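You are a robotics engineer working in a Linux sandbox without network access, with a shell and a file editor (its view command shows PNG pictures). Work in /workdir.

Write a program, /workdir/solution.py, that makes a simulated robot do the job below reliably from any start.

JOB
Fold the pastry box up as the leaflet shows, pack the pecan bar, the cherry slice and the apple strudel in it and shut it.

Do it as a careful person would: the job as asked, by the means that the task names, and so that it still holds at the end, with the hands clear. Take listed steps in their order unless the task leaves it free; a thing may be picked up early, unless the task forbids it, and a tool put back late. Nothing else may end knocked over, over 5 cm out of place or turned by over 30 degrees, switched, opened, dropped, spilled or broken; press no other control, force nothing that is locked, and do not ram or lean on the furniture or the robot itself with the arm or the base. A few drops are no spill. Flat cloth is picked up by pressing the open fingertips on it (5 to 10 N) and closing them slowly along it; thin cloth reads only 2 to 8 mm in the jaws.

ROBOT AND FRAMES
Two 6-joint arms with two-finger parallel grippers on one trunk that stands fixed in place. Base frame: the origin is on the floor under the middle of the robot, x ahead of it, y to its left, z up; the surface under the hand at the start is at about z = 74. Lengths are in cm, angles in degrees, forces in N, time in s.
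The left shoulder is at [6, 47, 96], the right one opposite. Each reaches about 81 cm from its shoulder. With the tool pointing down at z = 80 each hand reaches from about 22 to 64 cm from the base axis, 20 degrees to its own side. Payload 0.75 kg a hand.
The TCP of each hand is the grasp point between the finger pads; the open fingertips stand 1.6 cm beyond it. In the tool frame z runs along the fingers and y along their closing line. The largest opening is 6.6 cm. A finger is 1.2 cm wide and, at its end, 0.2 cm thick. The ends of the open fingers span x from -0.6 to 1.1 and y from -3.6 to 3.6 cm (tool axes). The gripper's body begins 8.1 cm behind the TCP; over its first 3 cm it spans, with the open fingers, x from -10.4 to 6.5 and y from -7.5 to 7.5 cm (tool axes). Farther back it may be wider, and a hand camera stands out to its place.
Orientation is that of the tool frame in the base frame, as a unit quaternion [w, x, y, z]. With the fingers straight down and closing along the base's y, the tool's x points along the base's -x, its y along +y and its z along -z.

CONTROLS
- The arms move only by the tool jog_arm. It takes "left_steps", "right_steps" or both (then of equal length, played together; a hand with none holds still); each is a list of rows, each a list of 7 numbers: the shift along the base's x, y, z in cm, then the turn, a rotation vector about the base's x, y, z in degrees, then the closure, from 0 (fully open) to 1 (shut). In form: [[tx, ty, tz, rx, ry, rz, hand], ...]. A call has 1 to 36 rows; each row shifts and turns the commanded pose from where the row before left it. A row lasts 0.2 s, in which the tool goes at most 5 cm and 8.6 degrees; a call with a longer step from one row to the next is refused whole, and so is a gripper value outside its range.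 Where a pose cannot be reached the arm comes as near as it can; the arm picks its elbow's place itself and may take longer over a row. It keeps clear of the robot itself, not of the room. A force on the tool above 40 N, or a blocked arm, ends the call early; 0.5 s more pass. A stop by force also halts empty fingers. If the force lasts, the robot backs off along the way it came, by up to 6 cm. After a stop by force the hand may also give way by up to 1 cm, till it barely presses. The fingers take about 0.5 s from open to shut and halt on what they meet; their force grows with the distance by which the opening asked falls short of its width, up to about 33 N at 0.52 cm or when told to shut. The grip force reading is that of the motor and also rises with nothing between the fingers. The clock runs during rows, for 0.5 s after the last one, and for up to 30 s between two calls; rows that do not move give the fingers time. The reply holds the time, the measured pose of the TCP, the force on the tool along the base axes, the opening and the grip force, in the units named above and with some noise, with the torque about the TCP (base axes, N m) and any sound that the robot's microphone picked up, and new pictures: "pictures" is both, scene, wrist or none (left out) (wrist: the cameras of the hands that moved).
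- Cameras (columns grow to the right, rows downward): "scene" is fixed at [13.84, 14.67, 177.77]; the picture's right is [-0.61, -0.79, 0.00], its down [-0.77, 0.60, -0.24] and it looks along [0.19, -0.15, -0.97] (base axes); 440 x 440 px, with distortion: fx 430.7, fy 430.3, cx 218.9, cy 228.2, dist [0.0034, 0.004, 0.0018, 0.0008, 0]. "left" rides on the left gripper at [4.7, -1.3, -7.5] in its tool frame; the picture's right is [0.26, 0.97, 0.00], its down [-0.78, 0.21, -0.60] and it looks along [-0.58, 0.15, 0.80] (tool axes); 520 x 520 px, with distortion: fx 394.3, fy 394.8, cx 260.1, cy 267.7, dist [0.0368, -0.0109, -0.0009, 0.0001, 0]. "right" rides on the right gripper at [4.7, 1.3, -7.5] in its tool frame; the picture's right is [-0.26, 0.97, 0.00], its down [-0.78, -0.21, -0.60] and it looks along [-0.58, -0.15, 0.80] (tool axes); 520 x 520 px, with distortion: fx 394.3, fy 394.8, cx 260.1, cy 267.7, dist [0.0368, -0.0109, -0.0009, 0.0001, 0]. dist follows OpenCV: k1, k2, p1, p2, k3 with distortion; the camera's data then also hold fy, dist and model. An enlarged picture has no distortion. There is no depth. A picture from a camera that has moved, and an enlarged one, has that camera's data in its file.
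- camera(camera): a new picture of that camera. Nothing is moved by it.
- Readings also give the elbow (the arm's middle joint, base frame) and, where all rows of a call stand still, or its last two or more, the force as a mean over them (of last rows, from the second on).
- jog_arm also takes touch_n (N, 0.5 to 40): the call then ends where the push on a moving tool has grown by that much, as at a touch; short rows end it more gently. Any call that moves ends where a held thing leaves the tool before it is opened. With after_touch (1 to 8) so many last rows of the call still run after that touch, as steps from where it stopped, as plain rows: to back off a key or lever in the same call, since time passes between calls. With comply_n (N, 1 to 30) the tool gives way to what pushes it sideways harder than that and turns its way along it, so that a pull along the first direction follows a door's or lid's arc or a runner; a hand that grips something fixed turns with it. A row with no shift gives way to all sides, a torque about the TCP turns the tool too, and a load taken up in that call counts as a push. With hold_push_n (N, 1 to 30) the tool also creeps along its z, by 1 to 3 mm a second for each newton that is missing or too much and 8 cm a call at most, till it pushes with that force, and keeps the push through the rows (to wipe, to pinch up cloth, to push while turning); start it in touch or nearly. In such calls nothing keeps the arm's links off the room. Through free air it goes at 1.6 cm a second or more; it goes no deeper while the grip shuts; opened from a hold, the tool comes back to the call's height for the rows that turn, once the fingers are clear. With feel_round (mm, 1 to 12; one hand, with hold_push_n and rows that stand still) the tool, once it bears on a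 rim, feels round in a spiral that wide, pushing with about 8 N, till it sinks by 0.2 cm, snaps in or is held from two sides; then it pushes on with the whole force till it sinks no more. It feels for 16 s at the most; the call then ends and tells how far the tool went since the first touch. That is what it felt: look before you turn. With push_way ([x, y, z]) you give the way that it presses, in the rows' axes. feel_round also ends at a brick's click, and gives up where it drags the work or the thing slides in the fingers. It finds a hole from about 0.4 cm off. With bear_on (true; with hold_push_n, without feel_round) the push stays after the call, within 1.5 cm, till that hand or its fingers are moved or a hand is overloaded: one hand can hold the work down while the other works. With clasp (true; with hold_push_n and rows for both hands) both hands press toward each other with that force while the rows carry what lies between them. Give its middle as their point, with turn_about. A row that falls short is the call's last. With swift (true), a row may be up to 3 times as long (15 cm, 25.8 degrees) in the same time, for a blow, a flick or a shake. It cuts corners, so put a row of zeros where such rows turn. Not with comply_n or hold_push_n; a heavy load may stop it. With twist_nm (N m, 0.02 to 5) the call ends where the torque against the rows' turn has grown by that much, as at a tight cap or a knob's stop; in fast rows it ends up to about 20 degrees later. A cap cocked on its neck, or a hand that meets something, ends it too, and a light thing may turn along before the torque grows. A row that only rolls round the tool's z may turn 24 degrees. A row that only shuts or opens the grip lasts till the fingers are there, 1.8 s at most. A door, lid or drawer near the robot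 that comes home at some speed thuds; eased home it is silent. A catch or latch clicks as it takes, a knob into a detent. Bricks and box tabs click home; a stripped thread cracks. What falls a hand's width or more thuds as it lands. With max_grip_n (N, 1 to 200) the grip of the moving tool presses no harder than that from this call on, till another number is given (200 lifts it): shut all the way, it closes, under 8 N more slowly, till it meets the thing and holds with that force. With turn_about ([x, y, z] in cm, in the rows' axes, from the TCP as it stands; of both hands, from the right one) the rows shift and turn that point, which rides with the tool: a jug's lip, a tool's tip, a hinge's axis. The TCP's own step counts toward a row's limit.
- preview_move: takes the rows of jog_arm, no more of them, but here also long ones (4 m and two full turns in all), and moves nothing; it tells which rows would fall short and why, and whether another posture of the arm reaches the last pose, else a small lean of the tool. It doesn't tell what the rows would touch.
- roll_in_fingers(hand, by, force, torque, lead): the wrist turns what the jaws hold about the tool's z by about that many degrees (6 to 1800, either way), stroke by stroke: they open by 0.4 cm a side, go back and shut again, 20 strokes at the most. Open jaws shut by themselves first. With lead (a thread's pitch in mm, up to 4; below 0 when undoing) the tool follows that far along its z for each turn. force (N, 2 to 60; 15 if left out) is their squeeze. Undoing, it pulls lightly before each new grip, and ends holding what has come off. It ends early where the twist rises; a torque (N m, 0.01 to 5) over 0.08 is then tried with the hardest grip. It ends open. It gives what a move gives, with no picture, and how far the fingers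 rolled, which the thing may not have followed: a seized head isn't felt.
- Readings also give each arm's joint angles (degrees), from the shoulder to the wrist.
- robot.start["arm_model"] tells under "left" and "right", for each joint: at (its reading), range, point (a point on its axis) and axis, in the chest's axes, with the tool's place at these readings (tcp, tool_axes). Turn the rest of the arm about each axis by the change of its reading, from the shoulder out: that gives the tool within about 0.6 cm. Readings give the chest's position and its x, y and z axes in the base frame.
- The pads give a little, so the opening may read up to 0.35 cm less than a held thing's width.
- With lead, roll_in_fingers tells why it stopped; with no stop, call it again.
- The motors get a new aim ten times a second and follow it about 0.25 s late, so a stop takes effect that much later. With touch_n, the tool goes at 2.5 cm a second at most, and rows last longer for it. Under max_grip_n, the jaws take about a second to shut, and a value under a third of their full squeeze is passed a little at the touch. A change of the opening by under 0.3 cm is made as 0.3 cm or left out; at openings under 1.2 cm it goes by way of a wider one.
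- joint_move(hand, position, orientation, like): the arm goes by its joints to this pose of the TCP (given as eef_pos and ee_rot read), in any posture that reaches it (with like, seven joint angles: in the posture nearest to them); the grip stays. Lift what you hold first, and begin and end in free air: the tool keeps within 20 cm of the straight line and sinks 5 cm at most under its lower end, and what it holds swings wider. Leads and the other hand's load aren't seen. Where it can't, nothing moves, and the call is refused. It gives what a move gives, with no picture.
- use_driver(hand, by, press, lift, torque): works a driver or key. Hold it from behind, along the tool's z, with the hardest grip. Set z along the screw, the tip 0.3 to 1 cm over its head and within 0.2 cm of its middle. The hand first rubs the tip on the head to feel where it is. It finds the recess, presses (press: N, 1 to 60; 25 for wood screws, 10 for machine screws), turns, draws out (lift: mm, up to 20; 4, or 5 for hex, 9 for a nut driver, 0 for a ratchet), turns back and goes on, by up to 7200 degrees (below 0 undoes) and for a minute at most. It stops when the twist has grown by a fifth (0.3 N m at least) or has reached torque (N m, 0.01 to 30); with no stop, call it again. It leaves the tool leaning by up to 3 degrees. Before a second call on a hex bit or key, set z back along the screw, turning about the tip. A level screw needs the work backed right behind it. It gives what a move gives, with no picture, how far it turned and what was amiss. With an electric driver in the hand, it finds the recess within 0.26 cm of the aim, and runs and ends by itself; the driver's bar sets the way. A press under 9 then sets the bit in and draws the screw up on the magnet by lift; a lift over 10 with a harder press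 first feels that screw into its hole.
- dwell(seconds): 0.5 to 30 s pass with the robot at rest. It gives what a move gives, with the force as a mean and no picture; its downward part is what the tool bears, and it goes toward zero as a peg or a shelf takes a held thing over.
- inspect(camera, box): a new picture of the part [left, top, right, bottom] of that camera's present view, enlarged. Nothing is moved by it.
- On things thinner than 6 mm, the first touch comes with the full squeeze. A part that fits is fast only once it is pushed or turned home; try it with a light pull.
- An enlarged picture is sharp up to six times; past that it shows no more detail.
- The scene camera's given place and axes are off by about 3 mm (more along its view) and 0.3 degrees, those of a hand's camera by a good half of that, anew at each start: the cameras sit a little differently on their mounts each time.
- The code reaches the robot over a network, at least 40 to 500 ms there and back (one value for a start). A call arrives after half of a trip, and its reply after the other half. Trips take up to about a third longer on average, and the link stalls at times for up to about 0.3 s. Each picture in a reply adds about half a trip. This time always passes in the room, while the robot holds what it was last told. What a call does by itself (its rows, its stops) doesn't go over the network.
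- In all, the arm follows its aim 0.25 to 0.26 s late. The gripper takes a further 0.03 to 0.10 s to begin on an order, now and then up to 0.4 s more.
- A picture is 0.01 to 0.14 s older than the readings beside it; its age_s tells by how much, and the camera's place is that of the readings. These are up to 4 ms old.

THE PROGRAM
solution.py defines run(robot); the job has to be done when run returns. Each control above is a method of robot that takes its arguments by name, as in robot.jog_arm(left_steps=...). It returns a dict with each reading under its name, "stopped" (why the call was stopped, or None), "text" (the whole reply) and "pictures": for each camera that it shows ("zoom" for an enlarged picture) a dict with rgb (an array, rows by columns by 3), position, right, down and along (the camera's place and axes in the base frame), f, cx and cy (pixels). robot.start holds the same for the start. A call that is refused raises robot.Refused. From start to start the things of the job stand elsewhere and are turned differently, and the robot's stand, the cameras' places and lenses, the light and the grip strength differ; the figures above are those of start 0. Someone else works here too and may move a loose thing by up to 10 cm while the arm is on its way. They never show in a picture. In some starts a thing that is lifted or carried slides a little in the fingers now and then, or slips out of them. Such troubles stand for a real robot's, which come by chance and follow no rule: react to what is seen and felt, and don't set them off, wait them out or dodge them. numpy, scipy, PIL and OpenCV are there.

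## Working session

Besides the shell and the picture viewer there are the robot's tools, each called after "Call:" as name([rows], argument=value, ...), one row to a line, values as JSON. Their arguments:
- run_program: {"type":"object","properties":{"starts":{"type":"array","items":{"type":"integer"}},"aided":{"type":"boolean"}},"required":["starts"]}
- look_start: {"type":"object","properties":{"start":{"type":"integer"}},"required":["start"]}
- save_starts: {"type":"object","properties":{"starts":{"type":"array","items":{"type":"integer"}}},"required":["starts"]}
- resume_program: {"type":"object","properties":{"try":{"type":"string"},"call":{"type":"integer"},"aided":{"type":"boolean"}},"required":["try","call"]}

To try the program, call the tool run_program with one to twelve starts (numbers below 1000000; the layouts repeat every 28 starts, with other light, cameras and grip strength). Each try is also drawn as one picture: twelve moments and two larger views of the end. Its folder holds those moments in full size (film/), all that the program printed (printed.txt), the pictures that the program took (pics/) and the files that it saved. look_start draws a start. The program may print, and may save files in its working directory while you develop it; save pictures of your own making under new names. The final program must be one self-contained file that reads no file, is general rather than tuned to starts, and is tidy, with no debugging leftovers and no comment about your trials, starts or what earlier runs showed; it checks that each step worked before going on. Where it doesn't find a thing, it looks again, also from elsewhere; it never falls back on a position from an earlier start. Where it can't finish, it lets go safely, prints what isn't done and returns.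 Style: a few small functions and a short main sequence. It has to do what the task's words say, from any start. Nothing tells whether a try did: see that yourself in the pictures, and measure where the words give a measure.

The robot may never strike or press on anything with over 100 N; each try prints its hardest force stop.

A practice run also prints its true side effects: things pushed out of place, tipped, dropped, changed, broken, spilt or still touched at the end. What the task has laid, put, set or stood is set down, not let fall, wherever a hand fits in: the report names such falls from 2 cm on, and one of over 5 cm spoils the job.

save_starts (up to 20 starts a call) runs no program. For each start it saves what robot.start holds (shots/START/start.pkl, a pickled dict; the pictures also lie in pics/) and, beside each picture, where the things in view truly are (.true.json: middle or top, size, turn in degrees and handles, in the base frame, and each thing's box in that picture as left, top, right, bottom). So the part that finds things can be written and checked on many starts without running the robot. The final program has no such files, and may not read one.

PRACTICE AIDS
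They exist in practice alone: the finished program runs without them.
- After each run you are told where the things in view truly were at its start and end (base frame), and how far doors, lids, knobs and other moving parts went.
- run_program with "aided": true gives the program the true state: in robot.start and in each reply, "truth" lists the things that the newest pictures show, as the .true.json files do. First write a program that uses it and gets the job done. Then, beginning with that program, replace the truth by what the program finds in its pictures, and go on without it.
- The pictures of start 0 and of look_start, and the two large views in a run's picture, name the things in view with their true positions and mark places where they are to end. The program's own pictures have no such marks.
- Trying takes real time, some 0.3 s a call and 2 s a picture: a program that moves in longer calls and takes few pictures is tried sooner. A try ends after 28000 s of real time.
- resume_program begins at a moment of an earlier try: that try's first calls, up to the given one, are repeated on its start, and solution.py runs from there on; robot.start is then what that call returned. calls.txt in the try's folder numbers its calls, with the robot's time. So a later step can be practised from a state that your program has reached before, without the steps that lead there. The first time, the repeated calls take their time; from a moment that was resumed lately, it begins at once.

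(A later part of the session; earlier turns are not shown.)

```bash
cd /workdir/runs; for d in 100_start89 092_start19 102_start117 102_start115; do echo "## $d"; awk '/==== fold_all_ears/{f=1} f{print} /==== lifted/{exit}' $d/log.txt | cut -c1-170; done; for d in 103_start117 108_start117 109_start117; do echo "## $d"; cut -c1-170 $d/log.txt | head -40; done
```

```text
## 100_start89
==== fold_all_ears call 455 t=894.1 inner=34.9 left=77.9 LFE=93.3 LBE=93.4 right=74.6 RFE=94.6 RBE=93.7 @40.9,14.3,0
456r 3.1,-19.1,9.4 e0.1,-0.1,-0.3 F10,7,-4 w6.60/0   
457r 3.1,-19.2,6.5 e0.1,-0.1,-0.1 F1,1,4 w6.60/0   
458r 3.0,-19.2,6.3 e-0.0,-0.2,-0.2 F1,0,2 w0.30/0   
459r 3.0,-19.1,0.4 e0.0,-0.1,-0.1 F-7,-5,4 w0.30/0   
460r 3.1,-18.0,0.4 e0.1,-0.0,-0.1 F-8,-5,3 w0.30/0   
461r 3.2,-17.0,1.5 e0.2,-0.3,-0.4 F-2,-6,1 w0.27/0  inner=49.6 
462r 3.7,-9.4,6.3 e0.7,-0.5,0.3 F-11,-14,3 w4.77/2  front=57.7 top=5.9 inner=46.4 
463r 2.9,-18.6,7.5 e-0.1,-0.2,-0.4 F9,9,-3 w5.99/0  front=25.8 inner=36.0 
464r 3.1,-18.4,12.3 e0.1,-0.0,-0.3 F1,1,-6 w5.99/0   
465r -1.4,-19.2,17.7 e0.1,0.0,-0.2 F-9,-11,-3 w5.99/0   
466r -1.3,-19.2,17.6 e0.1,-0.0,-0.2 F4,6,1 w6.59/0   
467   look38 q=0.59 263 [171, 263, 262, 263] step [-0.1 -0.1  0.1  0.   0.  -0. ] err [0.1 0.2 0.5] front=19±1(26) top=2±5(1) inner=47±4(36)
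468r 3.1,-16.9,9.5 e0.1,-0.0,-0.1 F5,4,1 w6.59/0   
469r 3.0,-17.0,6.1 e0.0,-0.1,-0.1 F-3,-2,3 w6.59/0   
470r 3.0,-17.1,6.0 e-0.0,-0.2,-0.3 F-3,-1,3 w0.28/0   
471r 3.1,-17.0,0.2 e0.1,-0.0,-0.1 F-7,-6,4 w0.28/0   
472r 3.2,-16.1,0.3 e0.2,-0.2,0.0 F-8,-7,3 w0.28/0   
473r 2.8,-14.3,1.5 e-0.2,0.2,-0.1 F-7,-8,2 w0.27/0  front=31.3 inner=37.9 
474r 3.1,-8.9,6.3 e0.1,0.1,0.3 F-9,-13,2 w4.57/0  front=79.3 top=7.3 inner=58.1 
475r 3.0,-18.6,7.3 e0.0,-0.2,-0.6 F11,8,-4 w6.00/0  front=38.9 inner=36.1 
476r 3.1,-18.7,12.2 e0.2,-0.3,-0.4 F1,1,-5 w6.00/0   
477r -1.3,-19.2,17.8 e0.2,-0.0,-0.1 F-11,-12,-3 w6.00/0   
478r -1.3,-19.3,17.8 e0.2,-0.0,-0.1 F4,4,2 w6.60/0   
479   look39 q=0.59 257 [172, 254, 253, 253] step [-0.1 -0.  -0.1 -0.1 -0.  -0. ] err [0.  0.2 0.4] top=5±5(1) inner=32±4(36)
==== lifted call 479 t=954.0 front=38.9 inner=36.1 left=77.9 LFE=93.3 LBE=93.4 right=74.6 RFE=94.5 RBE=93.7 @40.9,14.3,0
## 092_start19
==== fold_all_ears call 385 t=758.5 inner=31.8 left=75.4 LFE=94.5 LBE=94.2 right=71.6 RFE=94.2 RBE=93.4 @39.6,20.8,-10
386r 3.1,-19.0,9.3 e0.1,0.1,-0.3 F7,11,-4 w6.59/0   
387r 3.3,-19.1,6.7 e0.3,0.0,0.0 F-0,3,4 w6.59/0   
388r 3.3,-19.1,6.4 e0.3,-0.0,-0.2 F2,2,3 w0.36/0   
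389r 3.2,-19.1,0.5 e0.2,0.0,-0.2 F-5,-6,4 w0.36/0   
390r 3.4,-19.0,0.5 e0.4,0.1,-0.1 F4,6,-4 w0.36/0   
391r 3.0,-19.2,0.3 e-0.0,-0.1,-0.3 F6,8,-7 w0.36/0   
392r 2.9,-19.1,0.7 e-0.1,-0.0,0.1 F5,9,-6 w0.36/0   
393r 2.9,-18.1,0.9 e-0.1,0.0,0.3 F-5,-10,3 w0.36/0   
394r 3.0,-16.7,2.4 e-0.0,-0.0,0.5 F-5,-11,4 w0.34/0  top=3.8 inner=49.2 
395r 2.3,-8.6,6.9 e-0.7,0.4,0.9 F-8,-16,2 w4.77/0  front=8.1 inner=32.7 
396r 2.7,-18.1,7.9 e-0.3,0.3,0.1 F7,12,-3 w5.97/0   
397r 2.7,-18.4,12.8 e-0.3,0.1,0.2 F0,-0,-4 w5.97/0   
398r 0.6,-20.9,17.2 e-0.4,0.0,0.3 F-6,-13,-2 w5.97/0   
399r 0.7,-20.9,17.2 e-0.3,0.0,0.3 F-6,-14,-3 w6.55/0   
400   look32 q=0.59 319 [259, 319, 319, 319] step [-0.1 -0.   0.1  0.1  0.1  0. ] err [-0.3 -0.1  0.5] top=-0±5(-0) inner=35±4(33) LFE=96±1(94)
401r 2.8,-18.8,9.9 e-0.2,-0.0,0.2 F8,10,-4 w6.55/0   
402r 2.9,-18.7,7.2 e-0.1,0.0,0.6 F1,2,3 w6.55/0   
403r 2.8,-18.8,7.0 e-0.2,-0.0,0.4 F0,0,2 w0.27/0   
404r 2.8,-18.8,1.1 e-0.2,0.0,0.4 F-5,-6,4 w0.27/0   
405r 3.0,-18.6,0.7 e0.0,0.2,0.1 F-4,-8,4 w0.27/0   
406r 3.0,-18.7,0.5 e0.0,0.1,-0.1 F6,9,-5 w0.27/0   
407r 3.1,-17.8,0.8 e0.1,-0.1,0.2 F-6,-9,4 w0.27/0   
408r 3.0,-16.2,2.1 e0.0,0.2,0.2 F-5,-11,3 w0.25/0  front=11.9 top=3.1 inner=41.0 
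409r 2.8,-8.6,6.5 e-0.2,0.3,0.5 F-7,-17,2 w4.62/0  front=76.7 top=8.6 inner=58.1 
410r 2.9,-18.5,7.6 e-0.1,-0.1,-0.3 F6,11,-4 w6.02/0  front=36.1 inner=33.2 
411r 2.9,-18.4,12.1 e-0.1,-0.0,-0.5 F0,1,-4 w6.02/0   
412r 0.6,-20.7,16.7 e-0.4,0.2,-0.3 F-6,-13,-2 w6.02/0   
413r 0.6,-20.7,16.7 e-0.3,0.2,-0.2 F-6,-14,-3 w6.59/0   
414   look33 q=0.60 306 [242, 306, 305, 284] step [-0.1 -0.1  0.  -0.   0.  -0. ] err [-0.3 -0.1  0.5] top=0±5(1) inner=33±4(33) LFE=96±1(94)
==== lifted call 414 t=825.0 front=36.1 inner=33.2 left=75.4 LFE=94.4 LBE=94.2 right=71.6 RFE=94.2 RBE=93.4 @39.6,20.8,-10
## 102_start117
==== fold_all_ears call 350 t=700.9 inner=27.1 left=76.0 LFE=94.5 LBE=94.6 right=74.1 RFE=95.4 RBE=95.0 @39.1,14.6,-11
351r 3.0,-19.2,9.6 e-0.0,0.1,-0.0 F7,8,-4 w6.55/0   
352r 3.0,-19.3,6.6 e-0.0,0.0,0.1 F1,1,3 w6.55/0   
353r 3.0,-19.4,6.5 e-0.0,-0.0,-0.1 F0,-2,1 w0.30/0   
354r 2.9,-19.3,0.6 e-0.1,0.1,0.1 F-4,-4,4 w0.30/0   
355r 3.1,-18.3,0.6 e0.1,0.1,0.1 F-4,-6,3 w0.30/0   
356r 3.5,-17.3,1.6 e0.5,-0.4,-0.2 F1,-6,1 w0.23/0  inner=40.8 
357r 3.1,-8.7,6.7 e0.1,0.3,0.6 F-4,-11,2 w4.62/0  front=77.4 top=9.5 inner=51.5 
358r 2.9,-18.4,7.7 e-0.1,0.0,-0.2 F6,9,-4 w5.93/0  front=36.8 inner=27.9 
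359r 3.0,-18.4,12.5 e-0.0,-0.0,-0.1 F0,2,-5 w5.93/0   
360r 0.6,-18.4,18.3 e0.1,0.1,-0.0 F-6,-13,-3 w5.93/0   
361r 0.6,-18.4,18.3 e0.0,0.1,-0.0 F-1,-2,0 w6.59/0   
362   look30 q=0.58 326 [229, 318, 230, 233] step [-0.  -0.1  0.9  0.5  0.1  0. ] err [-0.  -0.   0.4] front=33±1(37) top=4±5(1) inner=31±4(28)
==== lifted call 362 t=732.0 front=36.7 inner=27.9 left=76.0 LFE=94.5 LBE=94.5 right=74.1 RFE=95.3 RBE=95.0 @39.3,14.8,-10
## 102_start115
==== fold_all_ears call 366 t=719.9 inner=15.7 left=74.9 LFE=93.6 LBE=94.1 right=72.8 RFE=94.1 RBE=93.8 @39.1,14.6,-11
367r 2.9,-19.8,9.2 e-0.1,-0.1,-0.5 F6,9,-5 w6.59/0   
368r 2.9,-19.7,6.4 e-0.1,-0.0,-0.1 F1,1,3 w6.59/0   
369r 3.0,-19.8,6.2 e-0.0,-0.1,-0.4 F-1,-1,4 w0.23/0   
370r 3.1,-19.9,0.4 e0.1,-0.2,-0.1 F-8,-11,11 w0.23/0   
371r 3.1,-19.7,0.4 e0.1,0.0,-0.1 F-5,-8,7 w0.23/0   
372r 3.0,-18.9,0.4 e0.0,-0.1,-0.1 F-6,-13,8 w0.20/0   
373r 3.8,-18.0,1.4 e0.8,-0.7,-0.4 F-1,-10,-1 w0.16/0  top=3.4 inner=24.5 @39.4,14.9,-9 
374r 2.7,-8.7,6.5 e-0.3,0.3,0.5 F-4,-12,4 w4.64/0  front=88.0 top=8.6 inner=34.7 
375r 2.9,-18.3,7.5 e-0.1,0.2,-0.4 F7,9,-4 w5.93/0  front=42.8 inner=20.8 
376r 2.8,-18.4,12.3 e-0.2,0.0,-0.3 F-0,0,-6 w5.93/0   
377r 0.2,-18.4,18.0 e-0.4,0.1,-0.4 F-5,-15,-3 w5.93/0   
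378r 0.2,-18.4,18.0 e-0.4,0.1,-0.3 F-5,-14,-3 w6.59/0   
379   look31 q=0.54 281 [101, 223, 223, 224] step [ 0.1 -0.   2.1  1.1  0.5  0. ] err [-0.1 -0.2  0.3] front=38±4(43) top=4±5(1) inner=28±8(21)
==== lifted call 379 t=751.1 front=42.8 inner=20.8 left=74.9 LFE=93.5 LBE=93.9 right=72.8 RFE=93.9 RBE=93.7 @39.6,15.3,-9
## 103_start117
## 108_start117
tip [  3.26 -18.05   0.52]
planned [  3.   -18.21   0.52]
353r 3.5,-17.0,1.6 e0.5,-0.2,-0.2 F-0,-6,-2 w0.25/0  inner=46.6 left=70.1 LFE=95.0 LBE=95.0 right=73.4 RFE=94.4 RBE=94.8 @39.1,14.6,-10 
354r 3.2,-16.9,2.3 e0.2,-0.1,-0.6 F3,0,-6 w2.79/0  front=6.2 top=7.2 inner=53.2 
356r 3.0,-16.9,3.1 e0.0,-0.2,-0.9 F1,-1,-8 w5.38/0  front=14.8 top=9.0 inner=55.5 
358r 3.0,-15.6,4.5 e-0.0,-0.0,-0.5 F-4,-11,2 w5.62/0  front=29.4 inner=56.7 
360r 2.9,-14.4,5.4 e-0.1,0.1,-0.4 F-5,-11,2 w5.89/0  front=41.1 inner=56.3 
362r 2.9,-12.9,5.9 e-0.1,0.1,-0.4 F-6,-10,2 w5.91/0  front=52.2 
364r 2.9,-11.5,6.3 e-0.1,0.1,-0.3 F-5,-11,2 w5.57/0  front=62.9 top=8.4 inner=53.2 
366r 2.8,-10.0,6.3 e-0.2,0.3,-0.1 F-4,-10,3 w4.96/0  front=71.0 inner=55.0 
368r 2.8,-8.6,6.0 e-0.2,0.4,0.0 F-5,-11,3 w4.65/0  front=80.6 inner=56.0 
==== end call 369 t 816.6 front=80.7 top=8.6 inner=56.0 left=70.1 LFE=95.0 LBE=95.0 right=73.4 RFE=94.4 RBE=94.8 @39.1,14.6,-10
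## 109_start117
tip [  3.28 -18.15   0.52] planned [  3.   -18.21   0.52]
353r 3.6,-16.9,1.6 e0.6,-0.1,-0.2 F-2,-6,-1 w0.25/0  top=2.7 inner=47.9 left=70.1 LFE=95.0 LBE=95.0 right=73.4 RFE=94.4 RBE=94.8 @39.1,14.6,-10 
354r 3.1,-8.6,6.4 e0.1,0.4,0.4 F-4,-12,3 w4.75/0  front=75.5 top=9.1 inner=58.8 
==== end call 355 t 807.0 front=75.6 top=9.1 inner=58.8 left=70.1 LFE=95.0 LBE=95.0 right=73.4 RFE=94.4 RBE=94.8 @39.1,14.6,-10cut: 103_start117/log.txt: No such file or directory
```

```bash
cd /workdir/dev; sed -n 1,110p src/20_vis.py
```

```text
# ---------------------------------------------------------------- the box and how it is seen
THICK = 0.3


def symmetric(half):
    return half + [(-x, y) for x, y in half[::-1]]


def box_panels():
    """name: (parent, point on its crease, crease axis, outline), all on the flat blank."""
    tab = [(2.9, -18.4), (3.1, -18.7), (6.15, -18.7), (6.35, -18.4)]
    panels = {
        'base': (None, (0, 0), (1, 0), symmetric([(8.4, -8.9), (8.4, 8.9)])),
        'front': ('base', (0, -8.9), (-1, 0), symmetric([(8.55, -13.4), (8.55, -8.9)])),
        'top': ('front', (0, -13.4), (-1, 0), symmetric([(8.15, -14.1), (8.15, -13.4)])),
        'inner': ('top', (0, -14.1), (-1, 0), symmetric(tab + [(7.85, -18.4), (8.1, -14.1)])),
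        'back': ('base', (0, 8.9), (1, 0), symmetric([(8.4, 8.9), (8.4, 13.4)])),
        'lid': ('back', (0, 13.4), (1, 0), symmetric([(7.95, 13.4), (7.95, 30.2)])),
        'flap': ('lid', (0, 30.2), (1, 0), symmetric([(7.5, 30.2), (6.3, 33.9)]))}
    wing = [(7.95, 14.05), (8.7, 14.2), (9.9, 14.8), (10.85, 15.7), (11.45, 16.85), (11.65, 18.1),
            (11.65, 28.1), (7.95, 29.5)]
    for s, name in ((-1, 'left'), (1, 'right')):
        def flip(points):
            return [(s * x, y) for x, y in points][::s]
        panels[name] = ('base', (s * 8.4, 0), (0, -s),
                        flip([(8.4, -8.6), (12.9, -8.6), (12.9, 8.6), (8.4, 8.6)]))
        panels[name + ' front ear'] = (name, (0, -8.6), (-1, 0), flip(
            [(8.73, -14.4), (11.72, -14.4), (12.72, -12.4), (12.72, -8.6), (8.73, -8.6)]))
        panels[name + ' back ear'] = (name, (0, 8.6), (1, 0), flip(
            [(8.73, 8.6), (12.72, 8.6), (12.72, 11.8), (11.72, 13.8), (8.73, 13.8)]))
        panels[name + ' wing'] = ('lid', (s * 7.95, 0), (0, -s), flip(wing))
    return panels


PANELS = box_panels()
NAMES = list(PANELS)
CREASES = NAMES[1:]
SLOTS = [[(x0, -8.45), (x0, -8.0), (x1, -8.0), (x1, -8.45)] for x0, x1 in ((-6.45, -2.8), (2.8, 6.45))]


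def chart_cells(points):
    return (np.asarray(points)[..., :2] + (14, 20)) * 40


def draw_chart():
    chart = np.full((2240, 1120), 255, np.uint8)
    for i, name in enumerate(NAMES):
        cv2.fillPoly(chart, [np.int32(chart_cells(PANELS[name][3]))], i)
    return chart


CHART = draw_chart()


def panel_at(points):
    cell = np.clip(np.nan_to_num(chart_cells(points)), 0, (1119, 2239)).astype(int)
    return CHART[cell[..., 1], cell[..., 0]]


def rim_samples(step=0.25):
    """Points along all rims: panel, place, outward normal, panel on the other side (or 255)."""
    rows = []
    for i, outline in [(i, PANELS[n][3]) for i, n in enumerate(NAMES)] + [(0, s) for s in SLOTS]:
        outline = np.array(outline, float)
        for a, b in zip(outline, np.roll(outline, -1, 0)):
            n = max(1, int(np.linalg.norm(b - a) / step))
            out = unit([b[1] - a[1], a[0] - b[0]])
            for t in (np.arange(n) + 0.5) / n:
                p = a + t * (b - a)
                other = panel_at(p + 0.08 * out)
                rows.append([i, *p, *out, 255 if other == i else other])
    rows = np.array(rows)
    return rows[:, 0].astype(int), rows[:, 1:3], rows[:, 3:5], rows[:, 5].astype(int)


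RIM_PANEL, RIM_POINT, RIM_OUT, RIM_OTHER = rim_samples()


def descends(name, ancestor):
    return name is not None and (name == ancestor or descends(PANELS[name][0], ancestor))


class Box:
    """Pose of the box and the angles of its creases."""

    def __init__(self, p, R, angles=None):
        self.p, self.R = np.array(p, float), np.array(R, float)
        self.angles = dict(angles or {n: 0.0 for n in NAMES})

    def bent(self, angles):
        return Box(self.p, self.R, {**self.angles, **angles})

    def yaw(self):
        return atand(self.R[1, 0], self.R[0, 0])

    def frames(self):
        """name: (rotation, shift) that takes a point of the flat blank to where it is now."""
        out = {}
        for name, (parent, point, axis, _) in PANELS.items():
            R, p = out[parent] if parent else (self.R, self.p)
            turn, pivot = rv(np.array([*axis, 0]) * self.angles[name]), np.array([*point, THICK / 2])
            out[name] = (R @ turn, p + R @ (pivot - turn @ pivot))
        return out

    def point(self, xyz, name='base'):
        R, p = self.frames()[name]
        return np.asarray(xyz, float) @ R.T + p

    def stepped(self, step, centre):
        """Moved by step: turn about centre (3), shift (3), then each crease."""
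```

```bash
cd /workdir/runs; cut -c1-190 110_start117/log.txt | head -90; ls 101_start117 | head -20; grep -n "" 101_start117/calls.txt | sed -n 404,425p | cut -c1-150
```

```text
353r 3.5,-17.0,1.7 e0.5,-0.3,-0.4 F-1,-4,-3 w0.27/0  top=3.5 inner=48.2 left=70.1 LFE=95.0 LBE=95.0 right=73.4 RFE=94.4 RBE=94.8 @39.1,14.6,-10 
354r 3.5,-15.4,2.9 e0.5,-0.2,-0.3 F-4,-10,4 w0.27/0  front=2.8 top=8.5 inner=62.9 
355r 3.5,-13.8,2.8 e0.5,-0.4,-0.4 F-4,-12,4 w0.25/0  top=10.8 inner=90.1 
356r 2.6,-17.0,2.5 e-0.4,0.1,-0.7 F6,9,-6 w0.29/0  inner=47.7 
357r 2.6,-19.0,6.2 e-0.3,0.1,-0.7 F3,8,-5 w0.29/0  inner=44.5 
358r 2.8,-19.1,11.9 e-0.2,0.0,-0.7 F1,-0,-5 w0.29/0   
359r 0.4,-18.5,17.7 e-0.3,0.0,-0.6 F-6,-13,-3 w0.29/0   
360r 0.4,-18.5,17.8 e-0.3,-0.0,-0.6 F-5,-11,-3 w6.59/0   
361   look30 q=0.52 287 [219, 287, 285, 284] step [ 0.1 -0.   0.8  0.3 -0.1  0. ] err [ 0.  -0.1 -0.2] front=-0±1(1) inner=47±2(44) left=75±1(70)
362r 2.7,-18.5,9.0 e-0.2,0.0,-0.6 F6,9,-3 w6.59/0   
363r 2.8,-18.5,6.0 e-0.2,-0.0,-0.5 F1,1,3 w6.59/0   
364r 2.8,-18.6,5.9 e-0.2,-0.1,-0.6 F-1,-2,2 w0.38/0   
365r 2.8,-18.6,0.0 e-0.2,-0.0,-0.5 F-4,-8,6 w0.40/0   
366r 2.9,-18.4,0.0 e-0.1,0.1,-0.5 F5,8,-7 w0.38/0   
367r 3.0,-18.3,0.7 e-0.0,0.2,0.1 F6,7,-8 w0.38/0   
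368r 2.9,-18.5,0.6 e-0.1,-0.0,0.1 F2,2,1 w0.38/0   
369r 3.2,-17.5,0.8 e0.2,-0.0,0.3 F-4,-7,3 w0.38/0   
370r 3.3,-16.0,2.0 e0.3,0.1,0.2 F-1,-4,-2 w0.36/0  top=3.3 inner=59.0 
371r 2.8,-7.8,7.3 e-0.2,0.4,1.0 F-5,-11,2 w0.38/0  front=7.2 inner=44.6 
372r 3.0,-15.8,7.8 e-0.0,-0.0,-0.1 F7,10,-4 w0.38/0   
373r 2.9,-15.8,12.7 e-0.1,-0.1,0.0 F1,1,-6 w0.38/0   
374r 0.5,-18.7,18.4 e0.1,-0.2,0.1 F-6,-14,-2 w0.38/0   
375r 0.5,-18.7,18.5 e0.0,-0.2,0.2 F-4,-10,-3 w6.59/0   
376   look31 q=0.53 285 [246, 285, 285, 285] step [ 0.  -0.1  0.1  0.   0.   0. ] err [ 0.  -0.1 -0.1] front=5±1(7) top=2±5(0) inner=46±4(45) left=75±1(70)
377r 3.1,-18.4,9.6 e0.1,-0.2,-0.0 F7,9,-3 w6.59/0   
378r 3.2,-18.3,6.4 e0.2,-0.1,0.1 F1,2,3 w6.59/0   
379r 3.2,-18.3,6.3 e0.2,-0.1,0.0 F-1,-1,2 w0.38/0   
380r 3.3,-18.2,0.5 e0.3,-0.0,0.2 F-3,-5,4 w0.38/0   
381r 3.3,-18.1,0.4 e0.3,0.1,0.2 F1,1,3 w0.38/0   
382r 3.0,-18.2,0.2 e0.0,-0.0,-0.1 F1,1,2 w0.38/0   
383r 3.0,-17.1,0.4 e0.0,0.1,0.1 F-4,-7,3 w0.38/0   
384r 3.1,-15.5,1.7 e0.1,0.3,0.1 F-2,-4,-2 w0.36/0  front=10.7 top=2.6 inner=54.5 
385r 3.0,-7.9,7.2 e0.0,0.3,0.8 F-5,-12,3 w0.34/0  front=62.0 top=7.2 inner=73.7 
386r 2.7,-15.8,7.6 e-0.3,-0.0,-0.2 F7,10,-4 w0.38/0  front=28.2 inner=44.9 
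387r 2.7,-15.8,12.5 e-0.3,-0.0,-0.1 F1,2,-6 w0.38/0   
388r 0.2,-18.6,18.0 e-0.3,-0.1,-0.3 F-6,-14,-2 w0.38/0   
389r 0.1,-18.6,17.8 e-0.3,-0.2,-0.5 F3,10,2 w6.59/0   
390   look32 q=0.57 300 [201, 296, 297, 297] step [ 0. -0. -0. -0. -0. -0.] err [ 0.  -0.1 -0.1] top=4±5(1) inner=36±4(45) left=74±1(70)
==== lifted call 390 t=887.9 front=28.2 inner=44.9 left=70.1 LFE=95.0 LBE=95.0 right=73.4 RFE=94.4 RBE=94.7 @39.1,14.6,-10
391r -1.4,-49.5,25.8 e-0.6,-0.1,-0.6 F5,4,2 w6.59/0   
392l 0.1,6.2,0.8 e0.2,-0.0,0.1 F3,-1,-3 w0.21/0   
393l 0.2,6.1,10.1 e0.3,-0.1,0.4 F1,-0,-7 w0.21/0   
394l 0.3,6.1,12.9 e0.4,-0.1,0.5 F0,-0,-6 w0.21/0   
395l -8.8,2.9,12.8 e0.3,-0.1,0.4 F-6,5,0 w0.21/0   
396l -8.8,2.9,11.3 e0.3,-0.1,0.4 F1,-1,4 w0.21/0   
397l -8.8,2.8,3.2 e0.3,-0.2,0.4 F1,-1,3 w4.03/0   
398l -8.6,3.1,3.1 e0.6,0.1,0.3 F4,-3,6 w0.34/15  front=27.7 left=81.0 @39.6,14.5,-10 
399l -8.8,3.1,3.6 e0.3,0.1,0.3 F6,-5,-5 w0.23/16  left=87.3 @38.9,14.7,-10 z74.4 tilt1 
400l -8.2,-3.0,3.6 e0.4,0.0,0.3 F-5,6,2 w0.23/15   @39.1,10.0,0 z74.4 tilt1 
401l -8.2,-3.0,3.6 e0.4,0.1,0.3 F-0,2,-1 w4.03/0  left=70.9 
402l -8.2,-3.0,3.6 e0.4,0.1,0.3 F-1,1,-0 w4.03/0   
403l -8.2,-3.2,12.5 e0.4,-0.1,0.3 F1,-0,-6 w4.03/0   
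404l -2.5,3.1,21.8 e0.4,-0.2,0.3 F-9,9,-2 w4.03/0   
405l -2.5,3.1,21.8 e0.4,-0.2,0.3 F-0,0,0 w6.59/0   
406   look33 q=0.65 241 [241, 240, 241, 240] step [ 0.1 -0.   0.4  0.4  0.1 -0. ] err [-0.1  0.1  0.4] top=5±4(1) inner=36±4(45)
==== placed call 406 t=924.9 front=27.5 inner=44.8 left=70.9 LFE=94.9 LBE=94.9 right=73.4 RFE=94.2 RBE=94.7 @39.1,10.0,0
407l 0.0,5.3,11.2 e0.2,-0.6,1.7 F7,-4,-4 w6.59/0   
408l 0.4,5.8,10.1 e0.4,-0.2,0.6 F7,-5,-6 w6.59/0   
409l 0.4,5.8,8.8 e0.4,-0.2,0.5 F2,-0,3 w6.59/0   
410l 0.2,5.8,8.6 e0.2,-0.2,0.3 F-2,0,1 w0.08/0   
411l 0.3,5.8,1.7 e0.3,-0.2,0.4 F-4,3,4 w0.08/0   
412l 0.1,5.6,1.6 e0.1,-0.4,0.3 F0,-1,3 w0.08/0   
413l 0.0,6.0,1.3 e0.0,-0.0,-0.0 F1,-1,2 w0.08/0   
414l 0.1,6.0,0.7 e0.1,-0.0,0.4 F-6,6,12 w0.08/0   
415l 0.1,5.9,0.7 e0.1,-0.0,0.1 F0,-0,-5 w0.06/0   
416l -0.0,6.0,0.6 e-0.0,0.0,0.0 F2,-2,8 w0.02/0   
417r -4.1,-14.4,18.3 e-0.3,0.0,-0.3 F-7,-10,-2 w6.59/0   
418   look34 q=0.58 257 [257, 255, 255, 255] step [-0.1 -0.1 -0.2  0.  -0.  -0. ] err [-0.   0.2  0.4] top=6±4(1) inner=36±4(45)
419r 2.8,-19.3,9.3 e-0.2,-0.1,-0.2 F8,7,-2 w6.59/0   
420r 2.9,-19.4,7.8 e-0.1,-0.1,-0.1 F1,0,2 w6.59/0   
421r 2.9,-19.4,7.6 e-0.1,-0.1,-0.2 F-0,-1,2 w5.00/0   
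422r 3.0,-18.4,4.1 e0.0,-0.1,-0.1 F-4,-5,3 w5.00/0   
423r 3.4,-8.7,6.3 e0.4,-0.3,0.4 F-8,-11,6 w4.90/0  front=47.2 top=9.6 inner=90.3 
424r 3.5,-8.0,6.1 e0.5,-0.0,1.8 F-13,-15,28 w4.81/0  front=52.4 top=10.6 inner=101.2 left=72.6 LFE=105.4 right=74.4 RFE=101.9 
425r 2.7,-13.2,6.3 e-0.3,0.0,-0.3 F9,7,-5 w5.83/0  front=28.4 inner=55.9 left=70.9 LFE=95.0 right=74.0 RFE=88.7 
426r 2.7,-13.2,6.3 e-0.3,-0.0,-0.3 F8,8,-4 w5.83/0   
427r 2.7,-13.3,12.2 e-0.3,-0.1,-0.4 F1,1,-6 w5.83/0   
428l -0.0,6.1,0.7 e0.0,0.1,0.1 F-0,1,-3 w0.06/0   
429l -0.2,6.1,9.4 e-0.1,0.0,-0.2 F-0,-1,-6 w0.08/0   
430l 0.0,6.1,12.2 e0.1,0.1,-0.2 F1,0,-5 w0.08/0   
431l -9.3,24.3,26.4 e0.1,0.2,-0.0 F1,-1,-4 w0.08/0   
432r -1.5,-15.5,18.4 e-0.4,0.0,-0.3 F-8,-11,-3 w5.83/0   
433r -1.6,-15.5,18.6 e-0.4,0.0,-0.1 F-1,-1,0 w6.59/0   
434   look35 q=0.55 236 [174, 173, 181, 180] step [-0.   0.1  0.4  0.2 -0.1 -0. ] err [ 0.1  0.  -0.3] front=33±2(28) top=23±11(2) inner=62±9(56) left=69±1(71) RFE=95±0(89)
435l -0.9,8.0,11.0 e-0.8,2.0,1.6 F-5,4,2 w0.08/0   
436l 0.0,6.2,9.4 e0.1,0.2,-0.1 F-5,4,2 w0.08/0   
437l 0.1,6.1,8.3 e0.1,0.1,-0.0 F2,-2,2 w0.08/0   
438l 0.1,6.1,8.2 e0.1,0.1,-0.1 F1,0,3 w0.08/0   
439l 0.0,6.1,1.3 e0.0,0.1,-0.0 F-5,3,4 w0.08/0   
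440l 0.1,5.9,0.7 e0.1,-0.1,0.4 F-6,4,10 w0.08/0   
calls.txt
film
film.png
pics
printed.txt
solution.py
404:404 796.7 s jog_arm
405:405 797.7 s jog_arm
406:406 799.1 s jog_arm
407:407 800.7 s jog_arm
408:408 806.6 s jog_arm
409:409 809.6 s jog_arm
410:410 810.9 s jog_arm
411:411 816.4 s jog_arm
412:412 818.4 s jog_arm
413:413 818.6 s camera
414:414 825.1 s jog_arm
415:415 826.3 s jog_arm
416:416 827.9 s jog_arm
417:417 830.2 s jog_arm
418:418 831.2 s jog_arm
419:419 832.3 s jog_arm
420:420 833.4 s jog_arm
421:421 834.6 s jog_arm
422:422 836.3 s jog_arm
423:423 842.1 s jog_arm
424:424 845.1 s jog_arm
425:425 846.4 s jog_arm
```

```bash
cd /workdir/runs; for d in 092* 097* 100* 102*; do [ -f $d/log.txt ] || continue; b=$(grep -E '==== lifted' $d/log.txt | head -1 | grep -oE '(front|top|inner)=[-0-9.]+' | tr '\n' ' '); r=$(awk '/==== placed/{f=1} f&&/inner=/&&/^[0-9]+r/{print; n++} n>=1{exit}' $d/log.txt | cut -c1-110); e=$(awk '/==== placed/{f=1} f&&/look/{print; exit}' $d/log.txt | grep -oE 'inner=[^ ]+'); echo "$b $e| $r"; done | sort -t= -k3 -n
```

```text
front=40.8 inner=18.8  inner=21±4(19)| 471r 3.3,-8.2,6.3 e0.3,0.2,0.4 F-1,-2,4 w4.94/0  front=94.4 top=9.6 inner=33.8 LFE=103.8 RFE=106.3 
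front=42.5 inner=19.7  inner=23±5(20)| 387r 3.4,-8.4,6.3 e0.4,0.0,0.4 F-7,-8,4 w4.96/0  front=93.6 top=9.3 inner=35.0 LFE=103.7 RFE=102.0 
front=41.1 inner=19.8  inner=22±5(20)| 427r 3.2,-8.2,6.3 e0.2,0.1,0.4 F-7,-10,5 w4.94/0  front=93.9 top=9.9 inner=35.9 LFE=106.6 RFE=103.1 
front=39.5 inner=19.9  inner=31±4(20)| 414r 3.4,-8.5,6.4 e0.4,-0.1,0.5 F-5,-8,4 w4.99/0  front=91.2 top=9.4 inner=35.4 RFE=94.0 
front=40.2 inner=20.0  inner=22±5(20)| 405r 3.4,-8.3,6.3 e0.4,0.1,0.4 F-6,-7,5 w4.96/0  front=92.7 top=10.9 inner=35.5 LFE=102.2 RFE=101.9 
front=42.0 inner=20.5  inner=21±5(20)| 490r 3.4,-8.5,6.2 e0.4,-0.1,0.3 F-7,-8,4 w4.75/0  front=92.8 top=9.1 inner=35.4 LFE=100.6 RFE=103.9 
front=40.9 inner=20.7  inner=22±5(21)| 458r 3.3,-8.4,6.4 e0.3,0.0,0.5 F-8,-10,4 w4.96/0  front=94.1 top=9.4 inner=35.8 left=76.2 LFE=107.0 RFE=102.1 
front=42.8 inner=20.8  inner=22±5(21)| 413r 3.4,-8.6,6.6 e0.4,-0.2,0.7 F-7,-9,5 w4.95/0  front=93.1 top=9.2 inner=35.9 LFE=102.5 RFE=99.5 
front=41.0 inner=21.1  inner=21±5(21)| 385r 3.4,-8.4,6.5 e0.4,-0.0,0.6 F-7,-9,4 w4.93/0  front=92.2 top=8.6 inner=36.0 LFE=97.3 RFE=96.6 
front=40.9 inner=21.3  inner=30±4(21)| 419r 3.3,-8.4,6.3 e0.3,-0.1,0.4 F-7,-8,4 w4.94/0  front=91.8 top=9.0 inner=37.0 LFE=96.6 RFE=95.5 
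front=40.9 inner=21.5  inner=25±4(21)| 432r 3.5,-8.6,6.1 e0.5,-0.2,0.2 F-6,-6,5 w4.95/0  front=93.1 top=9.2 inner=37.5 LFE=101.2 RFE=100.4 
front=43.3 inner=21.7  inner=29±4(22)| 444r 3.3,-8.2,6.3 e0.3,0.2,0.4 F-7,-9,5 w4.96/0  front=93.8 top=10.0 inner=39.1 LFE=106.9 RFE=104.9 
front=40.6 inner=22.2  inner=24±4(22)| 395r 3.2,-8.2,6.3 e0.2,0.1,0.4 F-6,-10,5 w4.97/0  front=92.0 top=9.8 inner=40.3 LFE=96.8 RFE=97.0 
front=41.3 inner=22.3  inner=24±5(22)| 430r 3.3,-8.3,6.3 e0.3,0.1,0.4 F-9,-8,4 w4.96/0  front=93.5 top=9.2 inner=38.7 LFE=103.4 RFE=100.9 
front=41.3 inner=22.3  inner=25±4(22)| 398r 3.2,-8.3,6.3 e0.2,0.1,0.4 F-6,-9,5 w4.96/0  front=92.6 top=9.5 inner=39.4 LFE=101.2 RFE=100.2 
front=39.5 inner=22.4  inner=23±4(22)| 392r 3.4,-8.4,6.2 e0.4,-0.0,0.3 F-7,-9,6 w4.92/1  front=92.6 top=9.7 inner=39.7 LFE=99.2 RFE=98.3 
front=39.0 inner=22.8  inner=31±4(23)| 424r 3.4,-8.5,6.3 e0.4,-0.1,0.4 F-6,-7,4 w4.95/0  front=91.6 top=7.6 inner=36.1 LFE=95.5 RFE=95.8 
front=41.9 inner=23.1  inner=25±4(23)| 460r 3.3,-8.4,6.1 e0.3,0.0,0.2 F-6,-9,4 w4.97/0  front=92.5 top=9.3 inner=39.4 LFE=100.4 RFE=98.4 
front=42.5 inner=24.5  inner=25±4(24)| 441r 3.3,-8.4,6.5 e0.3,-0.1,0.6 F-6,-7,4 w4.92/0  front=91.3 top=8.4 inner=42.6 RFE=93.2 
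front=38.9 inner=24.9  inner=24±4(25)| 421r 3.3,-8.3,6.3 e0.3,0.1,0.4 F-7,-8,5 w4.96/0  front=91.4 top=8.1 inner=41.9 
front=40.4 inner=26.8  inner=25±4(27)| 415r 3.1,-8.3,6.3 e0.1,0.1,0.4 F-6,-8,5 w4.97/0  front=90.1 top=7.8 inner=45.3 
front=42.8 inner=27.1  inner=26±4(27)| 472r 3.4,-8.2,6.4 e0.4,0.1,0.5 F-3,-4,4 w4.96/0  front=91.4 top=7.6 inner=44.5 LFE=94.5 RFE=94.2 
front=39.2 inner=27.4  inner=28±4(27)| 415r 3.6,-8.6,6.5 e0.6,-0.2,0.6 F-7,-7,4 w4.96/0  front=85.7 top=8.1 inner=47.5 
front=43.1 inner=27.4  inner=28±4(27)| 423r 3.3,-8.4,6.3 e0.3,0.0,0.4 F-5,-7,4 w4.97/0  front=91.9 top=8.2 inner=45.5 LFE=96.2 RFE=96.1 
front=36.7 inner=27.9  inner=30±4(28)| 393r 3.4,-8.3,6.4 e0.4,0.1,0.5 F-6,-7,5 w4.96/0  front=85.7 top=8.3 inner=48.4 
front=40.7 inner=28.0  inner=30±4(28)| 399r 3.3,-8.2,6.2 e0.3,0.2,0.3 F-6,-9,4 w4.97/0  front=91.0 top=7.8 inner=46.5 LFE=92.5 
front=38.3 inner=28.5  inner=25±4(28)| 422r 3.5,-8.4,6.3 e0.5,-0.1,0.4 F-6,-7,5 w4.97/0  front=88.1 top=7.8 inner=47.8 
front=39.7 inner=28.6  inner=28±4(28)| 441r 3.5,-8.5,6.4 e0.5,-0.1,0.5 F-4,-7,3 w4.74/0  front=84.4 top=8.7 inner=51.5 
front=38.3 inner=28.9  inner=28±4(29)| 421r 3.2,-8.4,6.3 e0.2,0.0,0.4 F-2,-3,4 w4.97/0  front=90.0 top=7.3 inner=45.9 
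front=40.5 inner=29.2  inner=29±4(29)| 413r 3.4,-8.3,6.4 e0.4,0.0,0.5 F-8,-9,4 w4.96/1  front=87.1 top=7.6 inner=48.8 
front=42.9 inner=29.4  inner=27±4(29)| 429r 3.2,-8.3,6.3 e0.2,0.1,0.4 F-8,-9,5 w4.76/0  front=91.4 top=7.1 inner=47.1 LFE=95.1 
front=38.0 inner=30.5  inner=32±4(30)| 410r 3.5,-8.5,6.2 e0.5,-0.1,0.3 F-6,-6,5 w4.98/0  front=88.8 top=7.6 inner=50.6 LFE=93.0 
front=36.1 inner=33.2  inner=32±4(33)| 444r 3.1,-8.5,6.2 e0.1,-0.1,0.3 F-6,-10,4 w4.96/1  front=84.3 top=7.5 inner=55.1 
front=37.6 inner=33.2  inner=28±4(33)| 437r 3.3,-8.6,6.4 e0.3,-0.2,0.5 F-8,-9,3 w4.96/0  front=82.6 top=7.7 inner=56.5 
front=38.9 inner=36.1  inner=33±4(36)| 511r 3.4,-8.5,6.1 e0.4,-0.1,0.2 F-8,-8,3 w4.97/0  front=82.4 top=7.4 inner=60.2 
```

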